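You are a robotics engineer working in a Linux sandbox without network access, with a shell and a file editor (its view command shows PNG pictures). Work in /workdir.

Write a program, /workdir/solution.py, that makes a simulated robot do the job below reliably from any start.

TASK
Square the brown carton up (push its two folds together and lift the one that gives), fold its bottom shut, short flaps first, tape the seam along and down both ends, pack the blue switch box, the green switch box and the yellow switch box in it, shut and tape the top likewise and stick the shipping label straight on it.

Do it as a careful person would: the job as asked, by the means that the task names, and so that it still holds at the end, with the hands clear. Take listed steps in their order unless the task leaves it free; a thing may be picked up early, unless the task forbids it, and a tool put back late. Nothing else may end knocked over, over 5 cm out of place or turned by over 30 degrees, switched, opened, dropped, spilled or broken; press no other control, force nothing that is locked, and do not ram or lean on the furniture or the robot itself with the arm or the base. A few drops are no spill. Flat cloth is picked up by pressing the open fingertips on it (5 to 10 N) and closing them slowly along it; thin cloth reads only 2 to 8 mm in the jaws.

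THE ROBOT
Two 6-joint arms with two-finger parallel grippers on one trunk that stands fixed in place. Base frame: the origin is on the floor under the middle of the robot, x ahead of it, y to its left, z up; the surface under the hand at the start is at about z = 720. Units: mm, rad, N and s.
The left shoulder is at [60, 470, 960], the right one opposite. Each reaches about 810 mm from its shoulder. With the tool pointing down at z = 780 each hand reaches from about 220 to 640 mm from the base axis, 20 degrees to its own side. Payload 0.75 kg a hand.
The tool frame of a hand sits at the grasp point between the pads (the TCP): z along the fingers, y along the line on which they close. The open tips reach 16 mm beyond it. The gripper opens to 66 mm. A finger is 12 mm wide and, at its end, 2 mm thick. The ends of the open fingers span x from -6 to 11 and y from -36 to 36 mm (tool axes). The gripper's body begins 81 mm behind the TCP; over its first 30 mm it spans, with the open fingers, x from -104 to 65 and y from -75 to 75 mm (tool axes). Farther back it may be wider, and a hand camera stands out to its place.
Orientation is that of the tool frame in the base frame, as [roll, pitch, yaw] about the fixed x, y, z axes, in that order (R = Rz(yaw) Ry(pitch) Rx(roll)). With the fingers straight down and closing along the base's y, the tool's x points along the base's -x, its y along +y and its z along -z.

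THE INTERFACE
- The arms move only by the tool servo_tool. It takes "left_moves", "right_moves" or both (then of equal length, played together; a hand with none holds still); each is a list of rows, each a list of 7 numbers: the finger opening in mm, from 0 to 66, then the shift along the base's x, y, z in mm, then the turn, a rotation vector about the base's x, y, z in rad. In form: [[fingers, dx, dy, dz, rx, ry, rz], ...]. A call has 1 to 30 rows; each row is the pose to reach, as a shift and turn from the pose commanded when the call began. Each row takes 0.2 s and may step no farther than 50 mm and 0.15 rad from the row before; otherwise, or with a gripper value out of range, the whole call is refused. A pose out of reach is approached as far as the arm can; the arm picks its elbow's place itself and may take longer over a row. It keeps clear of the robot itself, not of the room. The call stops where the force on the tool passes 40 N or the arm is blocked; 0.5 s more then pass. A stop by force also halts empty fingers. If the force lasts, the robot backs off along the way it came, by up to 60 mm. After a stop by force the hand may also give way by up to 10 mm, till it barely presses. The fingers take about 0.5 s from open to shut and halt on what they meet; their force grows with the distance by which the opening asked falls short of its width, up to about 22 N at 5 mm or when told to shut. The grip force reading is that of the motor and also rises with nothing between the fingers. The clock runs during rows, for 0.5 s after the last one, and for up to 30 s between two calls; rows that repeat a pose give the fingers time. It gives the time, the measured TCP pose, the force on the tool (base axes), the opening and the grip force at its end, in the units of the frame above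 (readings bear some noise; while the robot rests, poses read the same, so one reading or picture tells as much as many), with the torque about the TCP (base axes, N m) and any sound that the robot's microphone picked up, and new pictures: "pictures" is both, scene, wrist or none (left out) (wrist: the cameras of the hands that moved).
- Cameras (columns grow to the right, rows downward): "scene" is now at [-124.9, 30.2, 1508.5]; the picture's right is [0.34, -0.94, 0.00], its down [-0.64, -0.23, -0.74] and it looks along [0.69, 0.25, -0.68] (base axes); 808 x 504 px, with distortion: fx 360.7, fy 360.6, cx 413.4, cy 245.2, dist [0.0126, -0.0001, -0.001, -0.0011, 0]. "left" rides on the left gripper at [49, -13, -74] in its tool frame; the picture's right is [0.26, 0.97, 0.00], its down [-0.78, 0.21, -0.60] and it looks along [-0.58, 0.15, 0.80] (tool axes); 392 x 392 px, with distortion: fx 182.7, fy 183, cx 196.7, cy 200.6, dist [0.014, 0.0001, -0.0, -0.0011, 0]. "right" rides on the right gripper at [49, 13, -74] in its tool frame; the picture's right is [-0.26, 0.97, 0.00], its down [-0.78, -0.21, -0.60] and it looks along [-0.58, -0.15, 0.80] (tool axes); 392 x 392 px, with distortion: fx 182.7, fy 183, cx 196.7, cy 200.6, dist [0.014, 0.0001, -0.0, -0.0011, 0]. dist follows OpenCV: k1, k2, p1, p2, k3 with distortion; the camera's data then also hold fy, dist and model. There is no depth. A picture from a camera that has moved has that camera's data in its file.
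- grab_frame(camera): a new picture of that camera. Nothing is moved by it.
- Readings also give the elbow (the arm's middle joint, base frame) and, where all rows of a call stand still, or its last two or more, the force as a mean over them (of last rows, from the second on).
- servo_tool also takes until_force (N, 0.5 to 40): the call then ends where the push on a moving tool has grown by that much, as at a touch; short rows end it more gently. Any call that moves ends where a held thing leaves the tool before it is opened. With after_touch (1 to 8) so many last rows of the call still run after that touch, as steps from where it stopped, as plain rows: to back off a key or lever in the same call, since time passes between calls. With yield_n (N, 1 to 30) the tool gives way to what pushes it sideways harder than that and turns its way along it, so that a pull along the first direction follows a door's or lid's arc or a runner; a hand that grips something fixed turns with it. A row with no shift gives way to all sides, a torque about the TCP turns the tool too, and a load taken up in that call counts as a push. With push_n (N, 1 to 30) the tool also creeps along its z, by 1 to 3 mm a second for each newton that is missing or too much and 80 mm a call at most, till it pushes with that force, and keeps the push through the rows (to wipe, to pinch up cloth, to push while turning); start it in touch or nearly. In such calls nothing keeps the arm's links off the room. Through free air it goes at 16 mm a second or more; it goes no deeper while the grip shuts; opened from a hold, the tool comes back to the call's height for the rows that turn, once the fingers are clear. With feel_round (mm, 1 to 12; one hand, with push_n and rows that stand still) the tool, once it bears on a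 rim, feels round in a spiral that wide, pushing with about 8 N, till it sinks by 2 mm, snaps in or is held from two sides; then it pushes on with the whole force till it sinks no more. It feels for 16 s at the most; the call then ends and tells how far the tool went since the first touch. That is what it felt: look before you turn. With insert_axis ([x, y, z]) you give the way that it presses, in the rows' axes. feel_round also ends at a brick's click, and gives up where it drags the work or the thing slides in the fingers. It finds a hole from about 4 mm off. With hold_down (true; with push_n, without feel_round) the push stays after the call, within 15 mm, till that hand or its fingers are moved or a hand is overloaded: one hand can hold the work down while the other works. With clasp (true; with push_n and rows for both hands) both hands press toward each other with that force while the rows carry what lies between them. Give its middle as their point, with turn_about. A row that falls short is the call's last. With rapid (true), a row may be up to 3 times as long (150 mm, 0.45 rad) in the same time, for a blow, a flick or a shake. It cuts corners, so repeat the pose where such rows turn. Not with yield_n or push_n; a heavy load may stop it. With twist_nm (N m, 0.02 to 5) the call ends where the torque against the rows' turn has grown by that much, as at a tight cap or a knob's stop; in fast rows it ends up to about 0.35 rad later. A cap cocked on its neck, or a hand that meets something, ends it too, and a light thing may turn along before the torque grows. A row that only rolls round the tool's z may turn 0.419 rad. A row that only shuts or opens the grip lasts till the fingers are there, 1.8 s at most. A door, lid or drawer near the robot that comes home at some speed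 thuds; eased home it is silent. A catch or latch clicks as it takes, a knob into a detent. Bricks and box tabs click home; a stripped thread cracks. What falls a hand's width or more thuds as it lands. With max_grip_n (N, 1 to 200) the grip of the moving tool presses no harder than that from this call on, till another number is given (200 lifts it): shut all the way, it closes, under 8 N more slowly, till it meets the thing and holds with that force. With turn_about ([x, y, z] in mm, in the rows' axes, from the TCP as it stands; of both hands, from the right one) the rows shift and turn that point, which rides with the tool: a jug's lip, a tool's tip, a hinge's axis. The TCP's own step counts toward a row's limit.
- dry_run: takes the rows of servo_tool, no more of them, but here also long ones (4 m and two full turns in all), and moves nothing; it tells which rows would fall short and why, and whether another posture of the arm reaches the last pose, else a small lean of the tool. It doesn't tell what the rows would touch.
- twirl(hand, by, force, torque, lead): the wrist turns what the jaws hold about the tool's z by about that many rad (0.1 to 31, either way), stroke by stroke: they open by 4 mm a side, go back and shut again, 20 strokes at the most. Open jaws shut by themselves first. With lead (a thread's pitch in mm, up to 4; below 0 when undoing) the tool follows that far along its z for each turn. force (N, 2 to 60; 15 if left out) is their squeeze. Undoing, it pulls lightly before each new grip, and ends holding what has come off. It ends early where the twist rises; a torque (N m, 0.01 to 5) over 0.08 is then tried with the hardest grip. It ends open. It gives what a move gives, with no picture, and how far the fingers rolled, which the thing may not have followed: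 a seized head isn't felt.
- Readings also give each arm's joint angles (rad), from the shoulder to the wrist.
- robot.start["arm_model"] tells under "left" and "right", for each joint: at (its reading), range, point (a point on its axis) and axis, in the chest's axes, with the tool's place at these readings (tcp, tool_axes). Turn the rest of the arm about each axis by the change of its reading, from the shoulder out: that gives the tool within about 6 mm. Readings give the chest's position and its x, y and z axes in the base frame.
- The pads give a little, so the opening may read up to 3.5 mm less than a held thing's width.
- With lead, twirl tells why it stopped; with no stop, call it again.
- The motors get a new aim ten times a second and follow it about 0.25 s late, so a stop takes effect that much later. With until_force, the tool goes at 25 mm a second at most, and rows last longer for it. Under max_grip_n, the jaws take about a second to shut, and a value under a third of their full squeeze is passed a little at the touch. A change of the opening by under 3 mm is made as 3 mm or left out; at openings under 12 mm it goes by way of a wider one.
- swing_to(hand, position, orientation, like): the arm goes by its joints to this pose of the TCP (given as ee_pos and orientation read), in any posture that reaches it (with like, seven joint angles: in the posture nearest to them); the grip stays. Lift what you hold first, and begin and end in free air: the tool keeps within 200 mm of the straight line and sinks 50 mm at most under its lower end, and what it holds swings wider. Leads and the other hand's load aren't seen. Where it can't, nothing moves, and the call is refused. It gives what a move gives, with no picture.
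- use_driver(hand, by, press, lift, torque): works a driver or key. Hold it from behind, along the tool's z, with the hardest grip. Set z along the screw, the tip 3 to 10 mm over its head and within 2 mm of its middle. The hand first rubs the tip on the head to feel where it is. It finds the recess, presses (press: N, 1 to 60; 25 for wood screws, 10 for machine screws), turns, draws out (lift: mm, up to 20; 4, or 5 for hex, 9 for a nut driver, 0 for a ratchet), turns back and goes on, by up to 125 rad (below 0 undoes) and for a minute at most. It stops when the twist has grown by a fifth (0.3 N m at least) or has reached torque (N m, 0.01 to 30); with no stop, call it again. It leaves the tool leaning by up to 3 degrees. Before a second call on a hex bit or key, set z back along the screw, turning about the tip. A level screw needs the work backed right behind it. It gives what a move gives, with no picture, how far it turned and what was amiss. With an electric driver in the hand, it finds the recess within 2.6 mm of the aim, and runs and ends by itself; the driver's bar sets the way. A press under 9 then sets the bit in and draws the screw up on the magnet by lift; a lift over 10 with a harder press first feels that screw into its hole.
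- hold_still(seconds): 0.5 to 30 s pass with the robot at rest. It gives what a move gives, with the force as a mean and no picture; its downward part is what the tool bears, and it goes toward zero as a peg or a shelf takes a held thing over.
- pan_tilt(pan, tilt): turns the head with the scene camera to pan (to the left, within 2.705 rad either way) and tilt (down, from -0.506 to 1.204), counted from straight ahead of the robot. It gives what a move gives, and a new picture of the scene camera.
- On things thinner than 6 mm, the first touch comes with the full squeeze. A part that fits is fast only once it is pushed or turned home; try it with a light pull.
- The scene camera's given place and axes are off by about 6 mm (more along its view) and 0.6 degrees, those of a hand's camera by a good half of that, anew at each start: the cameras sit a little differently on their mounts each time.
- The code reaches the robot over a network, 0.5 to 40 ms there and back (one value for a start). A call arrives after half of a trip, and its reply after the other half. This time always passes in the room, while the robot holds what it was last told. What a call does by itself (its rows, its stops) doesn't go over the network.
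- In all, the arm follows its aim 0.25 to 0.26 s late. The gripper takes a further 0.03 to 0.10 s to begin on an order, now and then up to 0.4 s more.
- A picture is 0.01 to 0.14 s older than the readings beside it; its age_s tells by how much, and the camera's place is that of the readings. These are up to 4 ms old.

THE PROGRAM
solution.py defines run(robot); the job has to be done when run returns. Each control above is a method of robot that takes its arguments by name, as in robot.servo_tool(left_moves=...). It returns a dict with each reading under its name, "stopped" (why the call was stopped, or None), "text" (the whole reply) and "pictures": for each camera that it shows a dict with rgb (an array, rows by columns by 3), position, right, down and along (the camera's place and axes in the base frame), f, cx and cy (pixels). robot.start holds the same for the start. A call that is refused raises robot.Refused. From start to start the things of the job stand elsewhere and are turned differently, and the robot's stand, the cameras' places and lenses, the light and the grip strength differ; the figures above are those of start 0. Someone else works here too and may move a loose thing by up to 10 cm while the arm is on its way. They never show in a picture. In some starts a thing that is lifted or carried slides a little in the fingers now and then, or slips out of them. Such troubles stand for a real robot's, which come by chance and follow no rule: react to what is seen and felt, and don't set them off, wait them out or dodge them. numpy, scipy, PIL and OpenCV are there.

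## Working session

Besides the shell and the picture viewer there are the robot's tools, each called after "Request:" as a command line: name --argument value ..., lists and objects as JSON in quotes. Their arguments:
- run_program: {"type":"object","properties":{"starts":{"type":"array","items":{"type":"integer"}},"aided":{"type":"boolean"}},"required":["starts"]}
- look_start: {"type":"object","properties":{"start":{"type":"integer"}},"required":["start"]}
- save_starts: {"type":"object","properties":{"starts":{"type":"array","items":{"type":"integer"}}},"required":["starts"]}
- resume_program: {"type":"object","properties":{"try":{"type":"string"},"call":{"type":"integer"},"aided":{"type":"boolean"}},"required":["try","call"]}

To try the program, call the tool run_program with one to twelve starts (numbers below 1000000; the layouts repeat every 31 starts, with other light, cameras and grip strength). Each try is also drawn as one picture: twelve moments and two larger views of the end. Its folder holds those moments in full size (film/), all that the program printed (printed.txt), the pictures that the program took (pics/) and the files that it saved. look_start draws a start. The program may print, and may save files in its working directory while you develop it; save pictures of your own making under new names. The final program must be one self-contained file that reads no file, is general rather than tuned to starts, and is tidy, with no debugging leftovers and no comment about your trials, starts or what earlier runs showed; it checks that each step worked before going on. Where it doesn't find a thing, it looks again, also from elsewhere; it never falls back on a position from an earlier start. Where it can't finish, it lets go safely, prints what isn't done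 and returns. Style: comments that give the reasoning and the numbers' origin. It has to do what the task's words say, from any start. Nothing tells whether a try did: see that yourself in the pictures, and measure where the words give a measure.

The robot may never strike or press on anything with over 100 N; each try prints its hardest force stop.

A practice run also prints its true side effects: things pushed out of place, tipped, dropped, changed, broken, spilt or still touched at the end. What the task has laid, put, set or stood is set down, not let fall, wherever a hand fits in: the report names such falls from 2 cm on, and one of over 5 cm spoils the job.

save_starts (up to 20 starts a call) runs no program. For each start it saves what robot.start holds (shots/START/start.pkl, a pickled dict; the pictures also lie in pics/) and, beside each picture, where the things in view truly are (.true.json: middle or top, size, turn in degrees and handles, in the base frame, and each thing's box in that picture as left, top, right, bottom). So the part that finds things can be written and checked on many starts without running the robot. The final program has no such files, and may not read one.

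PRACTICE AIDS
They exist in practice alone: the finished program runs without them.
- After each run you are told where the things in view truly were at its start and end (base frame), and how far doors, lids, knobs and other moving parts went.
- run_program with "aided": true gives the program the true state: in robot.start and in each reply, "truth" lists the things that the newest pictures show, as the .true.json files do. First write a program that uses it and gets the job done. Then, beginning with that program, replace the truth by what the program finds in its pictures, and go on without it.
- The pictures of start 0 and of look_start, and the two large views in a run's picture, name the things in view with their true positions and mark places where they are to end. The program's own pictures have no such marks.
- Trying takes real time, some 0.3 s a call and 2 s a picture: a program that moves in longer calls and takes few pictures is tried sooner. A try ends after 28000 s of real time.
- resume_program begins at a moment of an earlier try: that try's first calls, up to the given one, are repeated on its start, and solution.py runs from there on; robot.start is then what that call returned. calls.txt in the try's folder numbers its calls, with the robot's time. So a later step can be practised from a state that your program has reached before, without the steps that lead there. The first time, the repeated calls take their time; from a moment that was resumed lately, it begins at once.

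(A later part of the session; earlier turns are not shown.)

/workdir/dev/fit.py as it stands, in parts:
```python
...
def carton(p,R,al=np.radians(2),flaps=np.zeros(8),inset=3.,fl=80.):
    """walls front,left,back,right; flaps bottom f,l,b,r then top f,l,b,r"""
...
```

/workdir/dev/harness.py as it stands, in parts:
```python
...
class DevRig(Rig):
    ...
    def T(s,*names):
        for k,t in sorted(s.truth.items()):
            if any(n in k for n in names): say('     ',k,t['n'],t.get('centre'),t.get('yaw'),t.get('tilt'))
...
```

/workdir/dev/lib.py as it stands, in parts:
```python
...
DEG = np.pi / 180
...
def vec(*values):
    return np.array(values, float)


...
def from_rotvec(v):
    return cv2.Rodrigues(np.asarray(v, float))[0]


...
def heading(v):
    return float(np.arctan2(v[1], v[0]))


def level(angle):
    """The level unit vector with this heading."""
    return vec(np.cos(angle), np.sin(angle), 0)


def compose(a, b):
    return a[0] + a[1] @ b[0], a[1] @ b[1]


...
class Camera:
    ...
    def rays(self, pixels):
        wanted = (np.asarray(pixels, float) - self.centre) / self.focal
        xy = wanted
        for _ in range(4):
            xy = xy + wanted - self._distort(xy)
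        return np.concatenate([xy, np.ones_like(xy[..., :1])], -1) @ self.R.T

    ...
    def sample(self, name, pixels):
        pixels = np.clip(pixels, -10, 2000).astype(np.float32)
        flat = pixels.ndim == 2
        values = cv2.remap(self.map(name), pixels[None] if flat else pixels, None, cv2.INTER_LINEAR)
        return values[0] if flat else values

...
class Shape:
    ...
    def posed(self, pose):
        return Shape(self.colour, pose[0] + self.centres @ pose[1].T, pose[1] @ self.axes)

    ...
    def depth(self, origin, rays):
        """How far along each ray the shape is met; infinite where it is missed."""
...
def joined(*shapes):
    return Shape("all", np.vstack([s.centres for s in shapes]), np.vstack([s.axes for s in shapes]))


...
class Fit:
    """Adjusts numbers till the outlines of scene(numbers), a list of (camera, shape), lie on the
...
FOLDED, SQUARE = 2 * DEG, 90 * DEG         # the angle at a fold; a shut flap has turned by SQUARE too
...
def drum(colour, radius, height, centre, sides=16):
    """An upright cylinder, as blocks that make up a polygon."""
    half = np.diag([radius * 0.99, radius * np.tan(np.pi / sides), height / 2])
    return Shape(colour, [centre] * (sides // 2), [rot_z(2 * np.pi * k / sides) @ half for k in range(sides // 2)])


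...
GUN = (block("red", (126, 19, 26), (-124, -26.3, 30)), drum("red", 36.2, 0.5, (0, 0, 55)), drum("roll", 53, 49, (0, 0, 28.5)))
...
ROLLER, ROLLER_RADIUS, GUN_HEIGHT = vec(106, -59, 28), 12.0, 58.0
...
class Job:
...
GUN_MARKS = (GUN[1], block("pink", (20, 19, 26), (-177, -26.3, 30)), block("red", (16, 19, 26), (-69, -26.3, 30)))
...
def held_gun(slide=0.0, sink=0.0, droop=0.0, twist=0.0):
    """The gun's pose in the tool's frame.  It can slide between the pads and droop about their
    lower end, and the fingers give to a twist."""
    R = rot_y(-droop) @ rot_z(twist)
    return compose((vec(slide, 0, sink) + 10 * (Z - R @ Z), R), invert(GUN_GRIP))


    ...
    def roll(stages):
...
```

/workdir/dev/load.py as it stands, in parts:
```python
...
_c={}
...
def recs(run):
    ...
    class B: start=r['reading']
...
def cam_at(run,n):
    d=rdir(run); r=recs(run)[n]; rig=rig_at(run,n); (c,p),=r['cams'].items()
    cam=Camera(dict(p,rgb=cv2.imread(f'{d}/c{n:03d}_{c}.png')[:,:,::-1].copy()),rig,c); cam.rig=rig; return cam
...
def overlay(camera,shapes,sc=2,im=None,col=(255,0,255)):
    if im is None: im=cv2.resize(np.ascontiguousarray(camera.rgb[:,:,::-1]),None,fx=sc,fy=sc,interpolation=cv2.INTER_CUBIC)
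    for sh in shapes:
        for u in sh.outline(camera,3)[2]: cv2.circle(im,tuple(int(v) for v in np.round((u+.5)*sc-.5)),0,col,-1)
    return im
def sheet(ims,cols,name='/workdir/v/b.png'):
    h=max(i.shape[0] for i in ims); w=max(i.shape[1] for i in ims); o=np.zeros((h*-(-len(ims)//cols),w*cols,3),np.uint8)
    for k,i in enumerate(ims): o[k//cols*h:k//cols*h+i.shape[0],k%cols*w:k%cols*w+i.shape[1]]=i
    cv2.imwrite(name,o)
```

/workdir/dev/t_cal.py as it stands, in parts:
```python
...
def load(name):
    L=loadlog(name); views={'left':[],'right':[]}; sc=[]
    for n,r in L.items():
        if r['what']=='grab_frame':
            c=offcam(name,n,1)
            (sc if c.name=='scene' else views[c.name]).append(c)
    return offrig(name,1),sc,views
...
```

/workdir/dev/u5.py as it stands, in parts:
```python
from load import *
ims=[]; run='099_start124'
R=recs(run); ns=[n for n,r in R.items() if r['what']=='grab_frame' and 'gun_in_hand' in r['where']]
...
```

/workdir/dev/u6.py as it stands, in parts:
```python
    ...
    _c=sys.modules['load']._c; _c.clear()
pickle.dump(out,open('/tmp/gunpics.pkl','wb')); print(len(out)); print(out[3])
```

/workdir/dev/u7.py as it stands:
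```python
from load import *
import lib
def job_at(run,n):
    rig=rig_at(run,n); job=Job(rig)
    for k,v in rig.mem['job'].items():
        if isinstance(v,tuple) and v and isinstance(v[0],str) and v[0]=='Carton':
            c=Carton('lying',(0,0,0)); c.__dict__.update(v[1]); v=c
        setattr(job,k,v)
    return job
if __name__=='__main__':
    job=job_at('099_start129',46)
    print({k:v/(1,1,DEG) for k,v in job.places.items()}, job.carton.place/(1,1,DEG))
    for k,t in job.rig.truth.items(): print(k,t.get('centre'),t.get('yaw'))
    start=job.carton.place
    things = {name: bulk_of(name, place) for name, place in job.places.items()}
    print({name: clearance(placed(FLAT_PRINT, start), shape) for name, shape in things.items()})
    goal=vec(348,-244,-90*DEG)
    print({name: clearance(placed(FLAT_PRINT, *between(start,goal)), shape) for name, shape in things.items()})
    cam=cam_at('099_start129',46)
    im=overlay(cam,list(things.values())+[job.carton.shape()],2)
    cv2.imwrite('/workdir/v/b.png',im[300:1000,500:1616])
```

```bash
cd /workdir && cat > dev/u9.py <<'EOF'
from load import *
import lib,sys
D=pickle.load(open('/tmp/gunpics.pkl','rb'))
print(D[3][5]); 
import collections
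print(collections.Counter(d[2] for d in D))
sel=[d for d in D if d[0]=='099_start124']
ims=[]
for run,n,w,pose,pt,t in sel[-24:]:
    im=cv2.imread(f'/workdir/runs/{run}/c{n:03d}_right.png'); im=cv2.resize(im,None,fx=.6,fy=.6,interpolation=cv2.INTER_AREA); cv2.putText(im,f'{n} {w.split(".")[0][:10]}',(3,14),0,.45,(0,255,255),1); ims.append(im)
sheet(ims,8)
EOF
cd dev && python3 u9.py; cd ..; awk '/STEP 8/{f=1} f' runs/099_start124/log.txt | grep -v "T#\|found\|gun?\|tight" | cut -c1-130 | head -90
```

```text
{'name': 'red tape gun', 'centre': [527.0, -459.0, 857.0], 'size': [307.0, 125.0, 58.0], 'yaw': 117.0, 'tilt': 90, 'foot_top_z': [750.0, 964.0], 'handles': [[564.0, -534.0, 903.0]]}
Counter({'roll.gun_in_hand': 500, 'ready_gun.gun_in_hand': 144, 'put_gun_back.gun_in_hand': 140, 'run_tape.gun_in_hand': 61})
== STEP 8 taping the top call 433
#435 take_gun.begin R 442 -504 856 e 1 -1 -0 a0 F -1 0 0 w51 |  
   gun place [ 504.2 -467.4    8.1] [1.0, 1.0]
#438 epeat.take_gun R 434 -504 785 e -2 0 -1 a0 F 1 -1 1 w51 |  
   gun place [ 504.3 -468.2    7.7] [1.0, 1.0]
#440 epeat.take_gun R 433 -504 734 e -3 -0 -2 a1 F -1 0 1 w51 |  
#441 epeat.take_gun R 433 -505 733 e -3 -1 -3 a0 F -3 1 8 w22 |  
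#442 e_gun.back_off R 436 -505 937 e -0 -1 1 a0 F 0 1 -6 w22 |  
#443 pass.hold_down L 377 -121 831 e -0 -2 1 a1 F -1 1 19 w66 |  
      gun [10.2 -1.1 47.4 -2.9] 37
#446 straighten_gun R 504 -541 963 e -1 1 0 a0 F 2 -0 -7 w22 |  
      gun [8.8 0.6 2.3 0.8] 45
   refit [ 404.4 -178.9  -66.9] 0.7927461139896373
#451 _pass.run_tape R 538 -463 842 e -0 -0 -0 a1 F 0 -1 -8 w22 |  
#452 run_tape.roll L 376 -121 830 e -1 -2 -0 a0 F -2 2 19 w66 | R 535 -454 842 e -1 1 1 a1 F 2 -2 -8 w22 |  
      gun [ 6.1 -3.2 -0.3  0.6] 46
       (125.5, -42.0, 72) [127.8 -12.  -42.1] [ 2.8  1.1 -7.5] []
   !454 heard: rip
#454 run_tape.roll L 377 -121 831 e -1 -2 -0 a1 F -2 1 19 w66 | R 536 -454 837 e -2 0 -3 a0 F 2 -5 -3 w22 |  
      gun [ 5.3 -2.7  0.   0. ] 45
       (125.5, -42.0, 72) [128.2  -1.4 -46.5] [ 5.2 -0.  -2.6] ['rip']
   !456 heard: rip
#456 run_tape.roll L 377 -121 830 e -0 -2 -0 a0 F -1 2 19 w66 | R 540 -460 831 e -0 0 -1 a1 F 0 -3 -3 w22 |  
      gun [ 6.5 -2.8 -0.4 -0.3] 46
       (125.5, -25, 72) [127.7  -1.5 -30. ] [ 3.1 -1.1 -2.8] ['rip', 'rip']
   !458 heard: rip
#458 run_tape.roll L 377 -121 830 e -0 -2 -0 a0 F -1 2 19 w66 | R 540 -456 849 e -1 6 1 a2 F 4 -4 -7 w22 |  
      gun [ 6.5 -3.  -0.5 -0.4] 47
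       (125.5, -2, 72) [121.5  -1.4   4.5] [ 5.4  1.5 -7.3] ['rip', 'rip', 'rip']
#460 run_tape.roll L 377 -122 831 e -0 -3 0 a1 F 0 0 19 w66 | R 524 -423 948 e -2 4 1 a0 F 3 -0 -8 w22 |  
       (125.5, 15.75, 45) [116.7  -1.8  17.2] [ 1.6  2.6 -7.6] ['rip', 'rip', 'rip']
#461 run_tape.roll L 377 -122 831 e -0 -3 -0 a1 F 0 -0 19 w66 | R 479 -319 1020 e -1 -1 1 a0 F 3 0 -8 w22 |  
       (103.5, 16.75, 8) [99.6  0.1 18. ] [ 0.7  2.9 -7.5] ['rip', 'rip', 'rip']
   !462 heard: rip
#462 run_tape.roll L 377 -122 831 e -0 -3 -0 a1 F -2 1 19 w66 | R 461 -275 1023 e -1 0 -1 a1 F 0 -1 -3 w22 |  
       (98.5, 13.75, -5) [91.5 -0.9 12.6] [ 1.1 -0.3 -2.8] ['rip', 'rip', 'rip', 'rip']
   !463 heard: rip, rip
#463 run_tape.roll L 377 -121 830 e -0 -2 -1 a1 F -0 0 19 w66 | R 417 -170 1024 e -1 2 -1 a1 F -1 -3 5 w22 |  
       (0, 13.75, -9) [-8.8  1.1 12.3] [ 2.3 -1.7  5.3] ['rip', 'rip', 'rip', 'rip', 'rip', 'rip']
      gun [ 6.8  0.8  1.8 -0. ] 40
#465 _pass.run_tape L 427 -76 835 e 2 1 -2 a1 F -4 3 1 w0 |  
#466 _pass.run_tape L 427 -79 831 e 3 -2 0 a1 F -2 2 20 w0 |  
   !467 heard: rip
#467 run_tape.roll L 428 -79 831 e 3 -2 -0 a1 F -2 3 19 w0 | R 384 -103 1024 e -1 1 -2 a1 F -1 -3 5 w22 |  
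       (-70, 13.75, -12) [-75.5  -0.3  12.1] [ 2.3 -1.8  5.3] ['rip']
#468 run_tape.roll L 428 -79 831 e 3 -2 0 a1 F -3 2 19 w0 | R 352 -37 1014 e -5 2 -8 a2 F -2 -3 -0 w22 |  
       (-107.5, 13.75, -22) [-118.9   -5.6    4.8] [ 1.9 -2.9 -0.4] ['rip']
#469 run_tape.roll L 428 -79 830 e 3 -2 -1 a1 F -1 2 19 w0 | R 316 56 976 e -0 -0 -1 a1 F -1 -4 -3 w22 |  
       (-129.5, 9, -50) [-132.4   -0.7    5.6] [ 3.5 -2.5 -3.2] ['rip']
#470 run_tape.roll L 428 -79 831 e 3 -2 -0 a1 F -2 2 18 w0 | R 299 99 900 e 1 -1 -1 a1 F 1 -4 0 w22 |  
       (-129.5, -5, -74) [-129.5   -0.1   -8.7] [ 4.5 -0.6  0. ] ['rip']
#471 run_tape.roll L 428 -79 831 e 3 -2 -0 a1 F -1 -0 19 w0 | R 304 94 904 e 5 -1 2 a1 F -1 6 -6 w22 |  
      gun [ 6.1 -5.  -1.4  0.3] 46
       (-125.5, -7, -74) [-125.5  -13.8   -7.1] [-6.3  1.2 -6.3] ['rip']
#473 run_tape.roll L 427 -79 830 e 3 -2 -1 a1 F 0 0 20 w0 | R 308 96 901 e 4 -1 0 a1 F -2 7 -7 w22 |  
      gun [ 5.2 -4.9 -2.1  1.1] 41
       (-125.5, -7, -74) [-124.8   -1.3   -8.6] [-7.   0.7 -7.3] ['rip']
   !475 heard: snap, rip
#475 run_tape.roll L 427 -79 830 e 3 -2 -1 a1 F 1 0 21 w0 | R 310 88 902 e 1 0 0 a0 F -0 9 -7 w22 |  
      gun [ 5.6 -4.3 -2.2  1.2] 42
       (-125.5, -22, -76) [-124.4   -0.1  -22.1] [-8.3  3.  -6.6] ['rip', 'snap', 'rip']
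   !477 heard: rip
#477 run_tape.roll L 427 -79 830 e 3 -2 -1 a1 F 1 -0 21 w0 | R 314 72 903 e -1 1 1 a1 F -1 9 -6 w22 |  
      gun [ 5.8 -4.3 -2.5  1.6] 35
       (-125.5, -46.0, -76) [-125.1   -1.8  -44.7] [-8.2  2.7 -6.1] ['rip', 'snap', 'rip', 'rip']
   !479 heard: snap
#479 _pass.run_tape L 428 -79 831 e 3 -2 -0 a1 F -2 2 18 w0 | R 302 100 1051 e -1 0 3 a1 F 0 1 -7 w22 |  
#480 _tape.back_off L 427 -77 871 e 2 0 0 a0 F 5 -5 -3 w0 |  
#483 old_down.begin L 369 -107 905 e -2 -3 -1 a1 F 2 -5 1 w66 |  
#484 pass.hold_down L 377 -119 835 e -1 -0 -1 a1 F -3 3 2 w66 |  
#485 pass.hold_down L 377 -122 831 e -0 -3 0 a1 F 0 1 18 w66 |  
      gun [18.5 -0.2  3.3 14.9] 23
      gun [18.2 -0.2  3.3 14.9] 24
      gun [19.6  0.5 -3.4 -0.5] 33
#492 n.put_gun_back R 424 -512 752 e 1 -2 0 a1 F -1 -0 -0 w22 |  
#493 n.put_gun_back R 421 -512 737 e 2 -2 1 a1 F 0 0 0 w22 |  
#494 un_back.let_go R 418 -512 735 e -1 -1 -1 a0 F 2 -0 2 w50 |  
#495 _back.back_off R 421 -512 835 e 2 -2 -1 a0 F 0 1 -3 w50 |  
   gun place [ 496.2 -453.1   21.7] [1.0, 1.0]
#500 epeat.take_gun R 438 -506 784 e -1 -2 -2 a0 F 1 1 1 w50 |  
   gun place [ 496.8 -453.6   21.1] [1.0, 1.0]
#502 epeat.take_gun R 437 -505 735 e -2 -1 -1 a0 F 1 -0 1 w50 |  
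#503 epeat.take_gun R 437 -505 734 e -2 -0 -2 a0 F 0 -1 5 w22 |  
#504 e_gun.back_off R 438 -504 937 e -0 -0 1 a1 F 2 -1 -6 w22 |  
#505 pass.hold_down L 376 -124 831 e -1 -4 0 a1 F -1 1 19 w66 |  
      gun [17.8 -0.9 -0.7 -0.4] 39
      gun [18.1 -0.8 -0.7 -0.4] 39
      gun [ 8.7 -1.4 47.  -2.5] 37
#510 n.put_gun_back R 424 -506 753 e 3 0 2 a1 F 1 0 -1 w22 |  
#511 n.put_gun_back R 420 -506 736 e 2 0 1 a1 F 1 -0 -0 w22 |  
```

View /workdir/v/b.png

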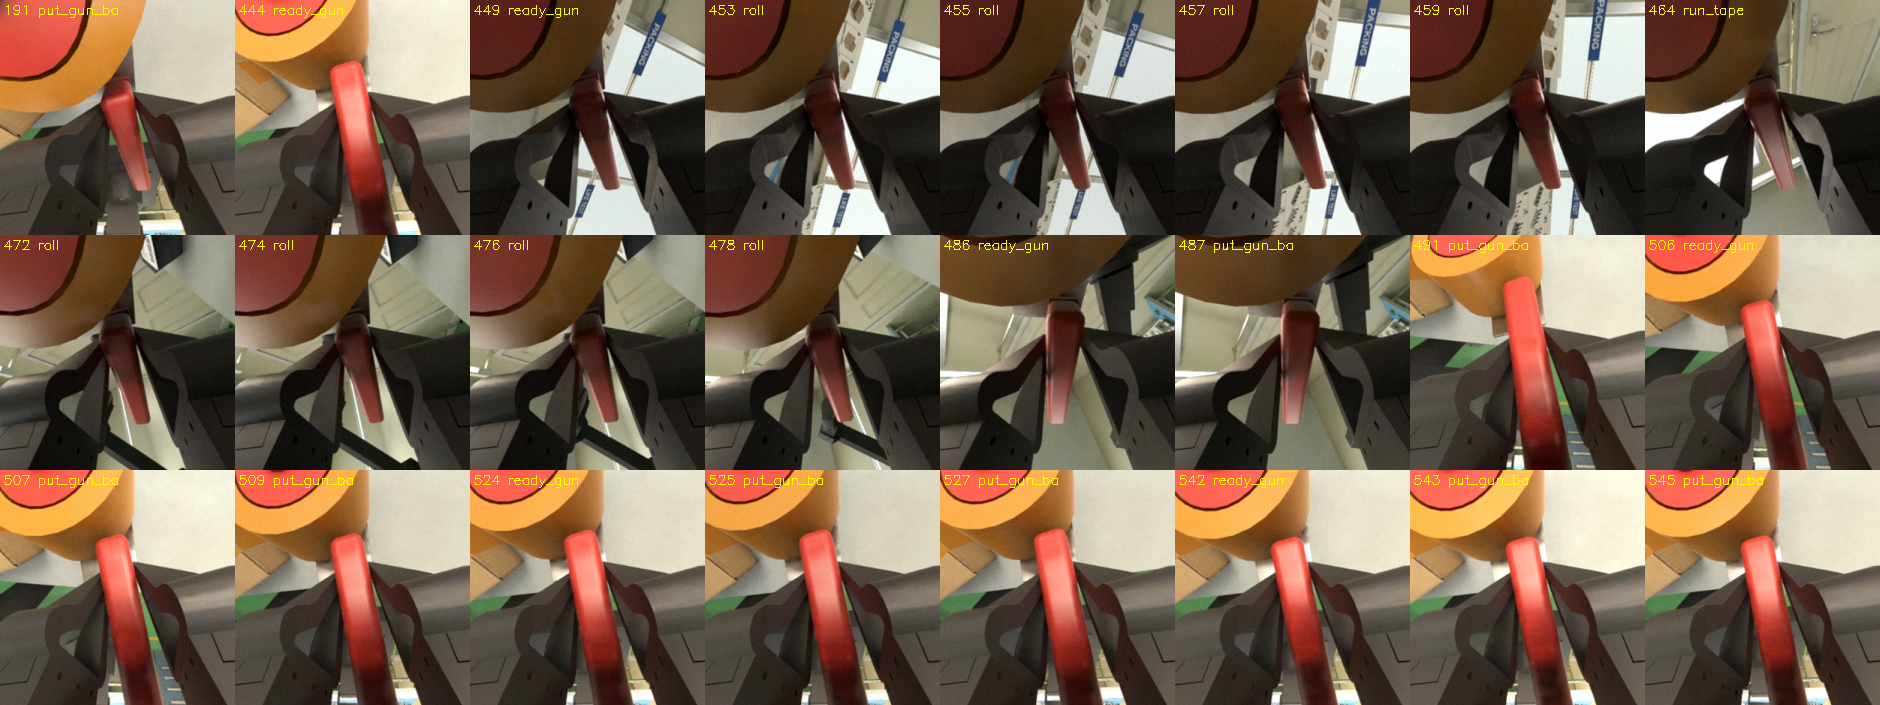

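```bash
cd /workdir && cat > dev/v1.py <<'EOF'
from load import *
import lib,sys,load
lib.say=lambda *a:None
D=pickle.load(open('/tmp/gunpics.pkl','rb'))
C=vec(-33.5,-9.5,29); H=vec(-124,-26.3,30)
out=[]
for run,n,w,pose,pt,t in D:
    if 'handles' not in t: continue
    def res(x):
        p,R=compose(pose,held_gun(*x[:4])); R2=from_rotvec(x[4]*R[:,0])@R
        tilt=np.arccos(R2[2,2])/DEG
        return np.r_[p+R2@C-t['centre'],p+R2@H-t['handles'][0],(tilt-t['tilt'])*1.5,x[4]/0.05]
    def res2(x):
        return np.r_[res(x[:5])+np.r_[x[5:8],x[5:8],0,0],(pose[1].T@x[5:8])*(10,.1,10)]
    best=min((least_squares(res2,np.r_[0,0,d,0,0,0,0,0]) for d in (0,.8)),key=lambda f:f.cost)
    cam=cam_at(run,n); rig=cam.rig
    cam.rig=None
    out.append(dict(run=run,n=n,w=w,pose=pose,x=best.x,cost=best.cost,cam=cam,t=t))
pickle.dump(out,open('/tmp/gunset2.pkl','wb')); print(len(out))
for o in out:
    if o['run']=='099_start124': print(o['n'],o['w'][:8],o['x'][:5]/(1,1,DEG,DEG,DEG),round(o['cost'],1),compose(held_gun(*o['x'][:4]),(ROLLER,np.eye(3)))[0])
EOF
cd dev && time python3 v1.py
```

```text
845
145 ready_gu [-7.9 -1.4  6.2  0.3  0.7] 3.0 [172.5  33.5  22.3]
148 ready_gu [  1.9 -11.5  10.8   0.6   0.1] 2.3 [180.5  34.5  26.4]
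153 ready_gu [  0.9 -10.4  -0.9   1.1  -0.9] 3.4 [181.1  36.1  -9.3]
157 roll.gun [  1.6 -10.8  -0.7   0.8  -0.1] 1.8 [182.1  35.2  -9. ]
159 roll.gun [  1.3 -10.9  -0.5   1.    0. ] 3.1 [181.6  36.   -8.6]
161 roll.gun [  1.  -11.1  -0.6   1.1  -0.2] 1.9 [181.3  36.2  -8.9]
163 roll.gun [  0.7 -10.9  -1.1   0.4  -0.4] 3.1 [181.3  34.  -10.5]
168 run_tape [  0.5 -11.2  -0.2   0.4   0.8] 3.2 [181.2  33.9  -7.9]
176 roll.gun [  0.2 -11.   -0.9   0.7  -0. ] 2.1 [180.7  34.9  -9.9]
178 roll.gun [ -0.3 -11.3  -1.1   1.6   0.1] 2.6 [179.6  37.8 -10.9]
180 roll.gun [  0.  -11.1  -1.2   1.4   0.2] 2.5 [180.   37.1 -10.9]
182 roll.gun [ -0.2 -11.6  -1.4   1.3   0.4] 3.4 [179.7  36.9 -12. ]
187 put_gun_ [  0.  -11.5  -1.4   1.1   0.7] 3.0 [180.2  36.2 -12. ]
191 put_gun_ [-8.3  0.7 -0.   0.7  0.3] 2.5 [172.3  34.9   4.6]
444 ready_gu [-1.6 -2.7 42.9  0.4  1.3] 2.1 [134.8  34.1 126. ]
449 ready_gu [  4.1 -12.9  -2.2   1.2  -1.5] 2.2 [184.1  36.5 -15.7]
453 roll.gun [  4.9 -13.6  -1.4   1.1  -0.7] 0.8 [185.   36.2 -14.1]
455 roll.gun [  4.  -13.3  -1.6   1.1  -0.1] 2.5 [184.   36.3 -14.4]
457 roll.gun [  5.  -13.2  -1.6  -0.   -0.5] 2.5 [185.8  32.6 -14.2]
459 roll.gun [  4.1 -13.3  -1.6   0.2  -0.1] 2.6 [184.7  33.5 -14.2]
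464 run_tape [  2.6 -13.2  -1.2   0.5   1.3] 3.3 [183.2  34.2 -13. ]
472 roll.gun [  2.7 -13.7  -1.3   0.4  -0. ] 1.4 [183.2  34.1 -13.8]
474 roll.gun [  1.7 -14.4  -2.5   1.5   0.7] 1.6 [181.3  37.6 -18.3]
476 roll.gun [  1.7 -13.7  -3.2   1.6   0.6] 2.2 [181.1  37.9 -19.6]
478 roll.gun [  1.8 -13.6  -3.6   1.9   0.9] 1.8 [180.9  38.6 -21. ]
486 ready_gu [ 10.4 -15.5  -1.4  18.2   2.1] 1.5 [171.9  87.6 -15.4]
487 put_gun_ [ 10.4 -15.5  -1.4  18.2   2.1] 1.5 [171.9  87.6 -15.4]
491 put_gun_ [ 6.5  8.8 52.2  0.2  1.3] 4.5 [122.   33.3 158.1]
506 ready_gu [-4.5 -2.7 40.   0.7  1.1] 3.5 [137.7  35.  118.7]
507 put_gun_ [-4.1 -3.3 40.9  0.5  1.4] 3.6 [136.3  34.3 120.5]
509 put_gun_ [-3.4 -3.6 43.2  0.5  0.4] 1.7 [132.5  34.2 125.8]
524 ready_gu [-1.5 -3.5 41.9  0.1  0.7] 3.3 [137.2  33.  122.9]
525 put_gun_ [-1.  -3.  42.9  0.   0.9] 3.3 [135.7  32.7 125.7]
527 put_gun_ [-0.6 -3.1 44.1  0.3  0.8] 2.4 [133.5  33.7 128.4]
542 ready_gu [-4.7 -3.3 38.9  0.6  1.1] 1.6 [139.6  34.4 115.6]
543 put_gun_ [-4.9 -3.1 39.2  0.7  0.2] 3.0 [138.8  34.8 116.5]
545 put_gun_ [-4.3 -2.7 41.1  0.5  0.9] 2.0 [135.8  34.3 121.5]
real	0m54.354s
user	0m51.371s
sys	0m2.758s
```

```bash
cd /workdir && cat > dev/v2.py <<'EOF'
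from u7 import *
import lib,sys,load
lib.say=lambda *a:None
O=pickle.load(open('/tmp/gunset2.pkl','rb'))
last=None
for o in O:
    run,n=o['run'],o['n']
    if run!=last: load._c.clear(); last=run
    R=recs(run); job=job_at(run,n); o['carton']=job.carton.place; o['tc']=None
    for k in range(n,max(n-60,0),-1):
        if k in R and R[k].get('truth') and 'scene' in R[k]['cams']:
            t={x['name']:x for x in R[k]['truth']}
            if 'brown carton' in t and 'brown carton back wall' in t:
                o['tc']=((vec(*t['brown carton']['centre'])+t['brown carton back wall']['centre'])/2,t['brown carton']['yaw']); break
            if 'brown carton left wall' in t and 'brown carton right wall' in t:
                a,b=vec(*t['brown carton left wall']['centre']),vec(*t['brown carton right wall']['centre'])
                o['tc']=((a+b)/2,heading(b-a)/DEG); break
    o['cam'].maps={}
pickle.dump(O,open('/tmp/gunset2.pkl','wb')); print(sum(o['tc'] is not None for o in O))
EOF
cat > dev/v3.py <<'EOF'
from load import *
import lib,sys,itertools
lib.say=lambda *a:None
O=pickle.load(open('/tmp/gunset2.pkl','rb'))
def lateral(o,moves):
    """true less believed offset of the roller across the seam"""
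    y=level(o['carton'][2]+SQUARE); rt=compose(compose(o['pose'],held_gun(*o['x'][:4])),(ROLLER,np.eye(3)))[0]+o['x'][5:8]
    rb=compose(compose(o['pose'],held_gun(*moves)),(ROLLER,np.eye(3)))[0]
    yt=level(o['tc'][1]*DEG+SQUARE); yt*=np.sign(yt@y)
    return (rt-o['tc'][0])@yt-(rb-vec(*o['carton'][:2],0))@y
def old(o,guesses,spread=(8,4,.15,.07),marks=GUN_MARKS):
    cam=o['cam']
    scene=lambda x:[(cam,part.posed(compose(o['pose'],held_gun(*x)))) for part in marks]
    fits=[Fit(scene,(s,0,d,0),spread,(40,28,20,15,15),spacing=3) for s,d in guesses]
    f=max(fits,key=lambda fit:(np.abs(fit.misses)<2.5).sum()); cam.maps={}; return f
def passes():
    cur=[]
    for o,nx in zip(O,O[1:]+[None]):
        w=o['w'].split('.')[0]
        if w=='ready_gun' and nx and nx['w'].startswith('roll') and nx['run']==o['run']: cur=[o]
        elif w in('roll','run_tape') and cur:
            cur.append(o)
            if not nx or nx['w'].split('.')[0] not in('roll','run_tape') or nx['run']!=o['run']:
                if all(p['tc'] for p in cur): yield cur
                cur=[]
if __name__=='__main__':
  A=[];B=[]
  for P in passes():
    m0=old(P[0],((0,0),(0,.3))).x; es=[m0]+[old(o,[m0[::2]]).x for o in P[1:]]
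    a=[lateral(o,m) for o,m in zip(P,es)]; b=[lateral(o,np.zeros(4)) for o in P]
    print(P[0]['run'][:3],P[0]['run'][9:],P[0]['n'],np.round(a).astype(int),np.round(b).astype(int),np.round(m0/(1,1,DEG,DEG)).astype(int))
    if len(a)==10: A.append(a); B.append(b)
  for M in (A,B): print(np.mean(M,0),np.std(M,0),np.abs(M).max(0))
EOF
cd dev && python3 v2.py && time python3 v3.py | sed 's/  */ /g;s/\[ /[/g'
```

```text
840
093 100 188 [2 2 1 0 0 -6 -3 -4 0 -1] [8 8 8 9 7 2 -2 -2 -1 -3] [0 -1 3 0]
093 100 431 [-4 -4 -5 -6 -10 -3 1 4 1 1] [21 20 22 20 20 22 20 20 19 16] [2 -1 8 -1]
093 101 159 [14 3 2 4 3 0 3 4 4 3] [20 20 20 22 20 19 17 16 16 13] [3 1 2 2]
093 101 420 [0 -1 -1 -1 -4 -2 7 8 4 3] [17 17 17 20 18 22 23 20 20 19] [1 1 5 1]
093 102 161 [-5 -4 -8 -3 -6 -9 -1 1 -3 -1] [7 7 6 8 6 5 0 1 -1 0] [2 1 4 0]
093 102 449 [-3 -5 -6 -4 -5 -8 3 5 1 1] [5 6 5 8 5 7 4 4 3 3] [3 0 3 0]
093 103 287 [-3 -8 -1 -6 -6] [2 0 0 2 1] [-2 1 1 0]
093 104 163 [-2 -3 -2 -2 -3 -4 0 -4 0 0] [3 6 5 5 5 5 1 -1 2 1] [3 0 2 1]
093 93 159 [-7 -5 -4 -2 -8 -1 2 2 -2 -2] [1 1 1 2 1 2 0 -1 -3 -2] [1 1 2 0]
093 94 146 [-2 -4 -1 -5 -2 -2 -1 0 0 1] [11 10 10 7 8 8 6 6 5 6] [2 1 4 1]
093 94 425 [-4 -3 -3 0 -3 1 4 -1 4 3] [-5 -4 -4 -3 -3 -2 -4 -7 -4 -4] [2 0 0 1]
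093 95 160 [1 -3 0 -1 -5 6 5 2 6 6] [2 1 1 0 1 3 0 0 1 1] [2 -2 1 0]
093 95 464 [2 -2 -2 0 -5 3 4 3 4 3] [1 1 2 3 5 4 5 3 2 1] [2 -4 1 0]
093 96 169 [-2 -3 -3 -5 -5 -2 -1 0 1 1] [2 3 3 4 3 1 -1 -1 -1 0] [-1 1 1 0]
093 96 414 [-6 -4 -3 -4 -5 1 3 2 2 -3] [0 1 0 0 -1 0 -1 -4 -3 -5] [1 3 1 -1]
093 97 211 [3 2 3 1 3 5 6 4 1 2] [4 5 3 4 2 1 -3 -5 -7 -7] [4 0 0 0]
093 97 500 [2 1 0 0 -1 4 5 3 5 1] [0 1 1 3 2 2 1 -3 -3 -9] [5 -2 0 1]
093 98 196 [-2 3 2 3 4 -1 10 3 7 6] [13 14 12 13 13 14 13 10 11 10] [2 -1 5 0]
093 99 172 [-8 -10 -4 -12 -8 -6 0 1 -1 -4] [7 6 9 8 8 6 7 5 4 4] [-1 3 4 0]
093 99 438 [-13 -9 -10 -11 -10 -12 -1 0 1 -3] [5 6 6 6 8 7 8 6 6 5] [-1 2 5 -1]
095 105 182 [-7 -4 -3 -3 -5 -1 0 1 1 -4] [-4 -5 -6 -9 -9 -7 -9 -10 -10 -12] [3 2 0 0]
095 105 468 [-3 -8 -3 -3 -7 -1 4 0 -2 -1] [-3 -3 -1 -2 0 1 -1 -4 -6 -6] [3 -2 1 1]
095 106 147 [2 1 -3 0 -1 -7 -3 -6 3 2] [6 5 4 6 4 1 -3 -2 -1 -3] [0 1 1 0]
095 106 425 [-6 -3 -7 -3 -6 -6 -2 0 -3 -3] [3 2 2 3 1 3 2 1 -1 -1] [2 0 3 0]
095 107 147 [-6 -3 -4 -6 -8 -4 0 -1 1 -3] [-1 -1 0 -1 -2 -1 -3 -5 -5 -5] [0 1 1 0]
095 107 408 [-6 -9 -6 -6 -12 -8 1 1 3 -2] [-5 -6 -5 -4 -4 -3 -3 -2 -3 -4] [0 0 1 0]
095 108 160 [0 -1 0 0 2 2 5 3 1 5] [2 1 1 1 2 0 0 -1 -3 -2] [0 0 1 0]
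095 108 423 [-5 -2 -6 -4 -3 3 9 8 6 4] [-2 2 1 3 3 4 8 6 6 5] [1 -1 1 0]
095 109 187 [4 4 3 6 3 2 5 4 1 6] [5 4 2 3 4 4 1 0 0 3] [0 0 0 0]
095 109 471 [1 4 3 2 2 2 5 9 2 3] [1 2 1 3 3 3 3 3 1 1] [2 -1 1 1]
095 110 160 [4 1 2 -1 -1 1 5 3 6 2] [4 3 4 3 1 2 1 0 0 1] [1 -1 0 1]
095 110 438 [1 0 -2 1 1 0 3 7 1 4] [2 2 0 0 2 2 2 3 -1 0] [0 0 0 1]
095 111 160 [-1 -2 -3 -5 -4 1 1 2 3 2] [12 9 10 11 11 11 10 9 10 11] [-1 3 3 0]
095 111 454 [-4 -5 -5 -4 -7 -2 1 1 0 2] [7 6 8 7 7 9 8 5 3 3] [0 0 3 0]
095 112 173 [-1 -1 0 -4 1 -1 6 3 6 1] [5 7 4 4 4 6 9 9 6 7] [-3 1 1 1]
095 112 457 [-4 -3 0 -2 0 -1 6 6 5 7] [9 12 11 11 13 16 17 16 16 15] [0 1 4 0]
095 113 240 [-1 -1 -2 -1 -1 -1 1 0 2 3] [12 11 12 11 10 10 7 7 8 9] [0 2 4 0]
095 113 521 [-3 -7 -3 -5 -5 -2 4 -1 5 3] [11 11 11 12 12 12 12 8 8 8] [1 2 4 1]
095 114 169 [1 -1 -4 1 -3 3 4 3 2 2] [2 3 2 3 2 2 2 1 1 1] [3 -1 1 1]
095 114 485 [-1 -4 -3 -6 -8 2 5 3 6 4] [-1 1 0 1 0 3 2 1 0 0] [3 -3 1 1]
095 115 159 [-3 -3 -1 -4 -4 -2 2 1 1 0] [-3 -3 -3 0 -2 -1 -2 -2 -3 -3] [2 1 0 1]
095 115 458 [-4 -5 -10 -5 -6 -2 5 -1 1 -4] [-9 -7 -9 -6 -9 -5 -5 -7 -7 -8] [2 -2 -1 1]
095 116 196 [-3 -4 -6 -3 -5 0 -9 -6 -2 -6] [7 7 6 8 7 8 4 7 6 5] [1 1 3 1]
095 116 528 [-6 -5 -6 -6 -6 -3 7 1 8 4] [0 -1 0 -2 -1 0 0 -1 -2 -4] [0 1 1 1]
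099 117 161 [-4 -7 -5 -3 -4 -3 2 -1 -2 1] [1 1 2 4 1 1 -1 -1 0 -1] [1 -1 2 0]
099 117 454 [-8 -7 -6 -5 -7 -4 3 1 0 2] [-5 -5 -6 -2 -4 -4 -4 -5 -7 -6] [-2 1 1 0]
099 118 161 [2 -1 3 -3 -1 1 3 3 -2 2] [5 -1 0 -1 -2 -2 -5 -4 -6 -5] [0 0 1 -1]
099 118 440 [-3 -7 -5 -6 -5 4 4 7 9 9] [-3 -2 0 1 -1 5 7 6 7 6] [0 -2 1 1]
099 119 164 [-2 -2 -5 -1 -2 -8 2 1 2 1] [5 4 3 4 3 2 1 -1 -2 -1] [2 0 2 0]
099 119 477 [-4 -4 -2 -3 -4 -2 4 6 5 -4] [2 3 3 4 5 4 6 4 2 -1] [1 0 2 0]
099 120 176 [-5 -4 -5 -4 -8 -2 4 2 -1 1] [12 14 12 13 12 12 8 8 8 7] [0 3 4 0]
099 120 444 [-5 1 -4 -5 -2 -2 5 3 3 0] [10 11 12 12 12 10 10 6 4 2] [1 2 4 0]
099 121 174 [6 10 8 9 9 3 7 5 9 4] [10 9 9 10 10 10 5 3 4 3] [1 -1 2 1]
099 121 450 [3 2 5 5 6 2 5 2 6 1] [6 7 8 7 6 6 4 1 1 -2] [2 -3 2 1]
099 123 149 [-11 -6 -5 -6 -5 -4 -1 -2 -1 0] [7 7 6 7 8 7 7 6 6 5] [-1 5 4 -1]
099 123 476 [24 14 17 36 34] [21 7 12 19 22] [-7 1 -1 3]
099 123 499 [7 18 20 19 20] [1 8 5 3 10] [-9 0 -2 3]
099 123 573 [-8 -9 -11 -11 -9 -5 1 -2 -2 5] [4 5 8 7 8 11 11 10 11 13] [0 0 4 -1]
099 124 153 [-2 -2 -1 0 -3 2 3 3 2 1] [-3 -3 -3 -3 -5 -3 -6 -7 -7 -8] [4 -1 0 0]
099 124 449 [-8 -5 -4 -5 -4 -10 0 -3 -4 -4] [-10 -9 -9 -9 -9 -8 -10 -14 -15 -17] [6 -3 0 1]
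099 134 190 [-1 -3 -2 -2 0 -3 2 3 1 2] [4 3 5 3 4 4 1 1 2 2] [2 2 1 0]
099 134 471 [-3 -5 -3 -3 -6 1 6 5 5 4] [-1 0 -1 -1 1 2 3 2 2 2] [1 2 0 0]
099 135 178 [-8 -7 -8 -7 -10 -4 -1 -3 -2 -1] [8 9 9 8 7 8 7 7 7 8] [1 3 4 0]
[-2.4 -2.7 -2.8 -2.6 -3.5 -1.6 2.6 1.8 2. 1.2] [4.4 3.7 3.6 3.8 4.2 3.8 3.2 3.2 3.1 3. ] [13.5 10. 10.9 12.3 12.1 11.7 9.6 8.6 8.9 8.6]
[3.9 4.1 4. 4.4 4.1 4.6 3.4 2.2 1.7 1.3] [6.3 6.1 6.3 6.2 6.3 6.2 6.6 6.6 6.7 6.8] [21.1 20.4 21.5 21.9 20.3 22.2 23.2 20.2 19.9 19.2]
real	0m29.177s
user	0m27.880s
sys	0m1.484s
```

```bash
cd /workdir && cat > dev/v4.py <<'EOF'
from v3 import *
sel=[o for o in O if o['run']=='099_start123' and 460<o['n']<515]
ims=[]
for o in sel[:12]:
    f=old(o,((0,0),(0,.3),(0,.6),(0,.9),(18,0),(36,0)))
    print(o['n'],o['w'][:9],f.x/(1,1,DEG,DEG),o['x'][:5]/(1,1,DEG,DEG,DEG),(np.abs(f.misses)<2.5).sum())
    ims.append(overlay(o['cam'],[part.posed(compose(o['pose'],held_gun(*f.x))) for part in GUN_MARKS],1,col=(0,255,0)))
sheet(ims[:10],5)
EOF
cd dev && python3 v4.py; cd ..; awk '/STEP 8/{f=1} f' runs/099_start123/log.txt | grep  "^       (\|TROUBLE\|snap" | cut -c1-130 | head -24
```

```text
471 ready_gun [ 2.2  4.3 31.3 -1.9] [-5.9 -1.6 29.4 -0.   1. ] 43
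476 ready_gun [-6.7  1.1 -1.2  3. ] [71.9 19.4 -0.5 -4.1 -0.1] 14
480 roll.gun_ [-6.5 -0.5 -0.6  0.4] [66.6 12.3 -6.2  0.3  2.5] 13
482 roll.gun_ [15.  -0.1 -0.2 -0.4] [60.1 14.3 -4.4  4.2  2.7] 13
484 roll.gun_ [-10.   -2.4  -2.7  -0. ] [58.2 16.5 -2.3  0.2  2.4] 10
486 roll.gun_ [ 4.2  4.5 57.5  1.1] [58.  16.8 -2.1 -1.6  2.3] 18
493 ready_gun [ 3.7  4.1 60.2  0.6] [67.6 13.6 -9.3  0.8  1.9] 23
499 ready_gun [-9.   0.1 -2.2  3. ] [62.3 14.6 -5.4 -0.9 -0.5] 13
503 roll.gun_ [-7.7 -1.3 -1.6  0.3] [60.  10.6 -9.3 -0.2  1. ] 10
505 roll.gun_ [-9.2 -0.7 -3.2  3.6] [55.6 10.5 -9.6  0.8  1.4] 10
507 roll.gun_ [ 2.8  4.  58.1  2. ] [ 53.6   9.9 -10.2  -0.2   2. ] 11
509 roll.gun_ [ 4.   3.9 60.1  0.3] [52.2 13.5 -8.3 -4.3  0.3] 13
       (125.5, -42.0, 72) [178.6  13.6  -4. ] [16.  -0.8 14.7] []
       (125.5, -42.0, 72) [177.   12.3 -21.8] [10.5 -4.5 17.9] []
       (125.5, -25, 72) [172.9  -2.3   5.3] [11.6 -2.  11. ] []
       (125.5, -2, 72) [160.5   8.1   5. ] [10.7 -0.7 -2. ] []
       (125.5, 15.75, 45) [134.9  -1.5  15.6] [ 2.2  1.7 -8.1] []
       (103.5, 16.75, 8) [114.7  -0.1  19.3] [ 0.6  3.1 -7.7] []
       (98.5, 13.75, -5) [104.8  -5.7   5.8] [ 0.7  3.9 -7.7] []
       (0, 13.75, -9) [35.3 -5.   1. ] [ 6.7 -2.9 -2.2] []
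   !494 heard: snap
       (125.5, -42.0, 72) [182.   12.9  -7.4] [16.3 -0.3 12. ] []
       (125.5, -42.0, 72) [178.1   7.5  -7.8] [12.5 -3.  19.2] []
       (125.5, -25, 72) [180.1  10.1  -1.1] [13.5 -0.9 17. ] []
       (125.5, -2, 72) [167.6  10.6   5.3] [12.2 -0.3 -3. ] []
       (125.5, 15.75, 45) [133.5  -1.2  15.3] [ 1.4  1.  -8.3] []
       (103.5, 16.75, 8) [114.6   0.8  19.3] [ 1.1  3.1 -6.4] []
   !512 heard: snap
       (98.5, 13.75, -5) [105.8  -7.    4.7] [ 0.9  2.5 -6. ] ['snap']
       (0, 13.75, -9) [37.3 -5.5 -0.2] [ 6.7 -2.8 -1.4] ['snap']
   !520 heard: snap, thud
   TROUBLE the right hand has lost what it held
       (125.5, -42.0, 72) [128.5   3.7 -40.5] [ 5.2  0.6 -7.4] ['rip']
       (125.5, -42.0, 72) [129.5   6.1 -43.4] [ 4.6  0.2 -7.1] ['rip']
       (125.5, -25, 72) [128.7  -0.7 -29.9] [ 5.1 -0.6 -2.4] ['rip', 'rip']
       (125.5, -2, 72) [121.5  -2.8   5.8] [ 3.9  1.6 -6.1] ['rip', 'rip', 'rip']
```

View /workdir/v/b.png

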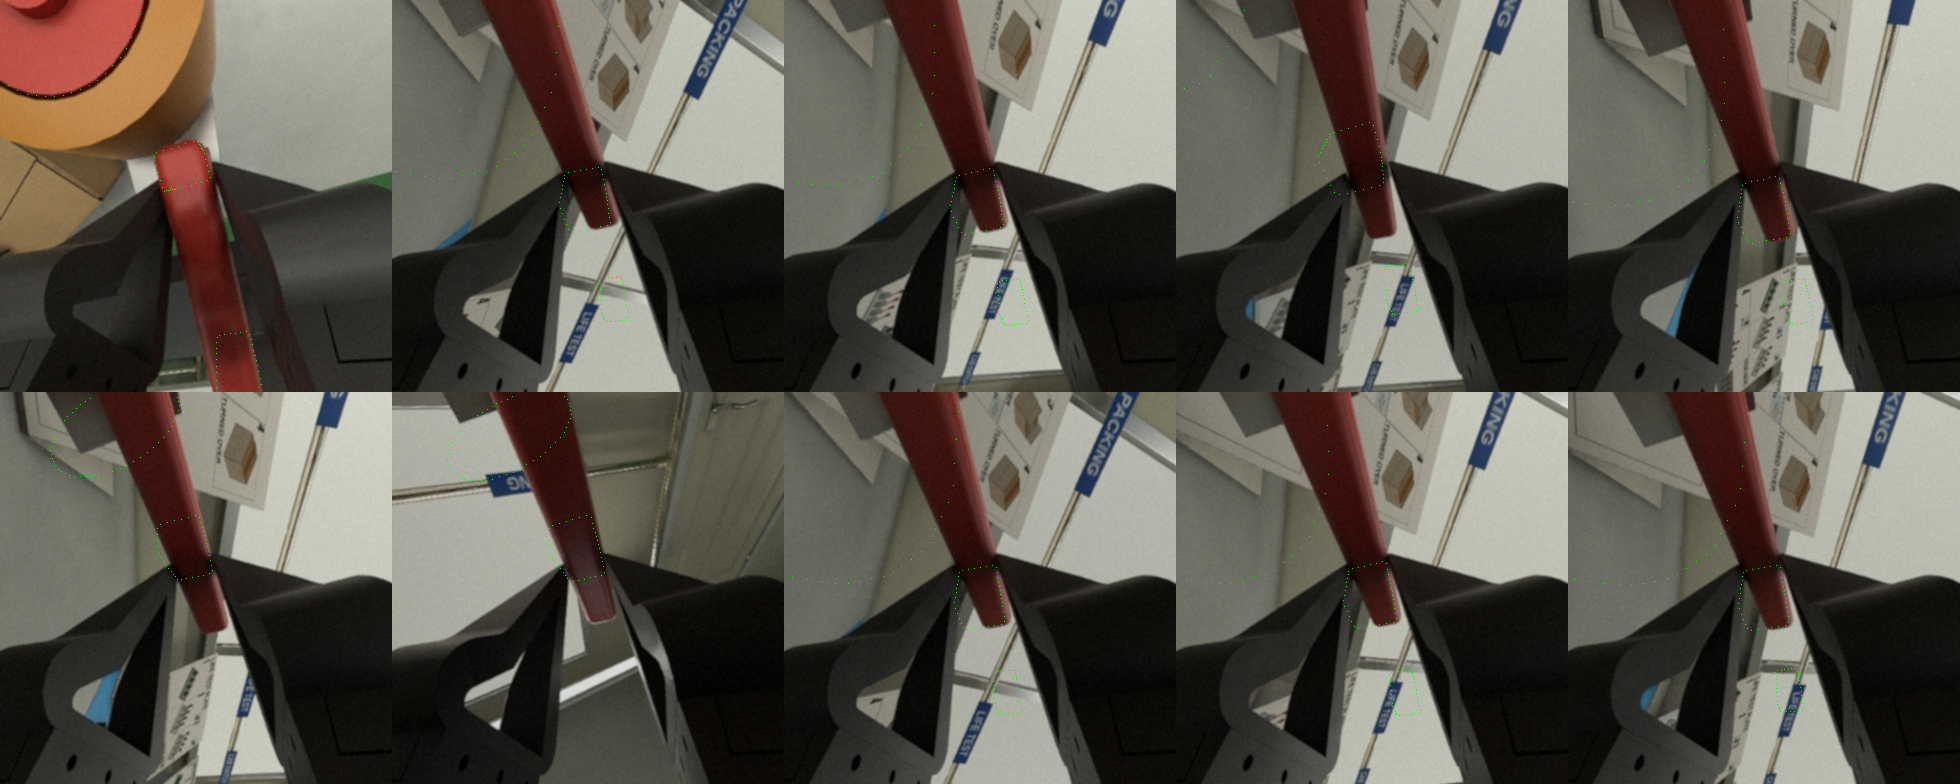

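```bash
cd /workdir && cat > dev/v5.py <<'EOF'
from v3 import *
import time
GRID=np.array(list(itertools.product(range(-10,101,10),(0,14),np.arange(-16,73,8)*DEG,np.arange(-16,17,8)*DEG)),float)
PIX=np.stack(np.meshgrid(np.arange(4,392,8),np.arange(4,392,8)),-1).reshape(-1,2).astype(float)
_T={}
def templates(o):
    if o['run'] not in _T:
        cam=o['cam']; p,R=o['pose']; origin,rays=(cam.p-p)@R,cam.rays(PIX)@R
        red=joined(GUN[0],drum('red',36.2,.5,(0,0,55),8)); roll=drum('roll',53,49,(0,0,28.5),8)
        T=[]
        for m in GRID:
            g=held_gun(*m); T.append(red.posed(g).depth(origin,rays)<roll.posed(g).depth(origin,rays))
        _T[o['run']]=np.array(T)
    return _T[o['run']]
def rough(o):
    cam=o['cam']; v=(2*cam.sample('pink',PIX)-1)*(cam.sample('light',PIX)>30)
    s=templates(o)@v; return GRID[np.argmax(s)],s.max(),(v>0).sum()
if __name__=='__main__':
    t=time.time(); templates(O[0]); print(time.time()-t,len(GRID))
    for o in O:
        o['rough'],s,tot=rough(o); o['cam'].maps={}
        d=(o['rough']-o['x'][:4])/(1,1,DEG,DEG)
        if abs(d[0])>17 or abs(d[2])>12 or abs(d[3])>8: print(o['run'],o['n'],o['w'][:8],o['rough']/(1,1,DEG,DEG),o['x'][:4]/(1,1,DEG,DEG),round(s),tot)
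    pickle.dump([o['rough'] for o in O],open('/tmp/rough.pkl','wb'))
    import collections; print(collections.Counter(tuple(np.round(o['rough']/(1,1,DEG,DEG)).astype(int).tolist()) for o in O if o['w'].startswith('roll')).most_common(12))
EOF
cd dev && time python3 v5.py | sed 's/  */ /g;s/\[ /[/g' | head -60
```

```text
4.247335433959961 1440
093_start104 169 roll.gun [0. 0. 16. -8.] [-1.7 -10.3 1.5 -0.1] 243 340
093_start104 171 roll.gun [0. 0. 16. -8.] [-1. -10.6 1.4 -0.6] 241 340
093_start104 173 roll.gun [0. 0. 16. -8.] [-1.2 -10.1 1.3 -0.7] 245 345
093_start104 202 put_gun_ [10. 0. 56. 0.] [-8.1 -1.4 52.8 0.4] 347 496
093_start104 207 put_gun_ [10. 0. 56. 0.] [-8. -1.1 52.5 1.1] 348 502
093_start104 209 put_gun_ [10. 0. 56. 0.] [-7.5 -2.4 52.3 1. ] 347 503
093_start104 214 put_gun_ [10. 0. 56. 0.] [-8.4 -0.8 52.5 0.5] 344 496
093_start104 216 put_gun_ [10. 0. 56. 0.] [-10.9 2.2 53.5 0.4] 349 518
093_start104 221 put_gun_ [10. 0. 56. 0.] [-8.8 -1. 52.8 1. ] 344 517
093_start104 223 put_gun_ [10. 0. 56. 0.] [-13.2 5.1 53.6 0.4] 350 526
093_start104 229 put_gun_ [10. 0. 56. 0.] [-8.5 -0.7 52.4 0.9] 345 506
093_start104 231 put_gun_ [10. 0. 56. 0.] [-12.9 5. 53.7 0.3] 350 515
095_start112 170 ready_gu [0. 0. 0. 0.] [-19.1 0.3 1.3 1. ] 455 533
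095_start112 211 put_gun_ [0. 0. 0. 0.] [-19.6 0.8 3.1 1.1] 444 530
095_start112 454 ready_gu [0. 0. 8. 0.] [-17.3 -0.2 4. 0.9] 429 511
095_start114 207 put_gun_ [10. 0. 0. 0.] [-0. 1.2 19.6 0.5] 265 449
099_start117 451 ready_gu [0. 0. 0. 0.] [-17.7 -1.3 -0.1 1.2] 383 439
099_start117 491 put_gun_ [10. 0. 8. 0.] [-10.3 -0.8 7.3 0.5] 283 351
099_start123 482 roll.gun [90. 14. 0. -8.] [60.1 14.3 -4.4 4.2] 109 181
099_start123 484 roll.gun [80. 14. -16. 0.] [58.2 16.5 -2.3 0.2] 149 190
099_start123 505 roll.gun [80. 14. -16. 0.] [55.6 10.5 -9.6 0.8] 162 196
099_start123 507 roll.gun [80. 14. -8. 0.] [53.6 9.9 -10.2 -0.2] 178 202
099_start123 519 ready_gu [80. 14. -16. 0.] [62.9 14.7 -10.7 0.4] 167 194
099_start124 191 put_gun_ [10. 0. -8. 0.] [-8.3 0.7 -0. 0.7] 321 460
[((0, 0, 8, 0), 254), ((0, 0, 0, 0), 191), ((10, 0, -8, 0), 36), ((10, 0, -8, 8), 6), ((0, 0, 16, -8), 3), ((80, 14, -16, 0), 3), ((0, 0, 16, 0), 1), ((0, 14, 0, 0), 1), ((90, 14, 0, -8), 1), ((70, 14, -8, 0), 1), ((70, 14, -16, 0), 1), ((80, 14, -8, 0), 1)]
real	2m42.655s
user	2m53.853s
sys	0m0.465s
```

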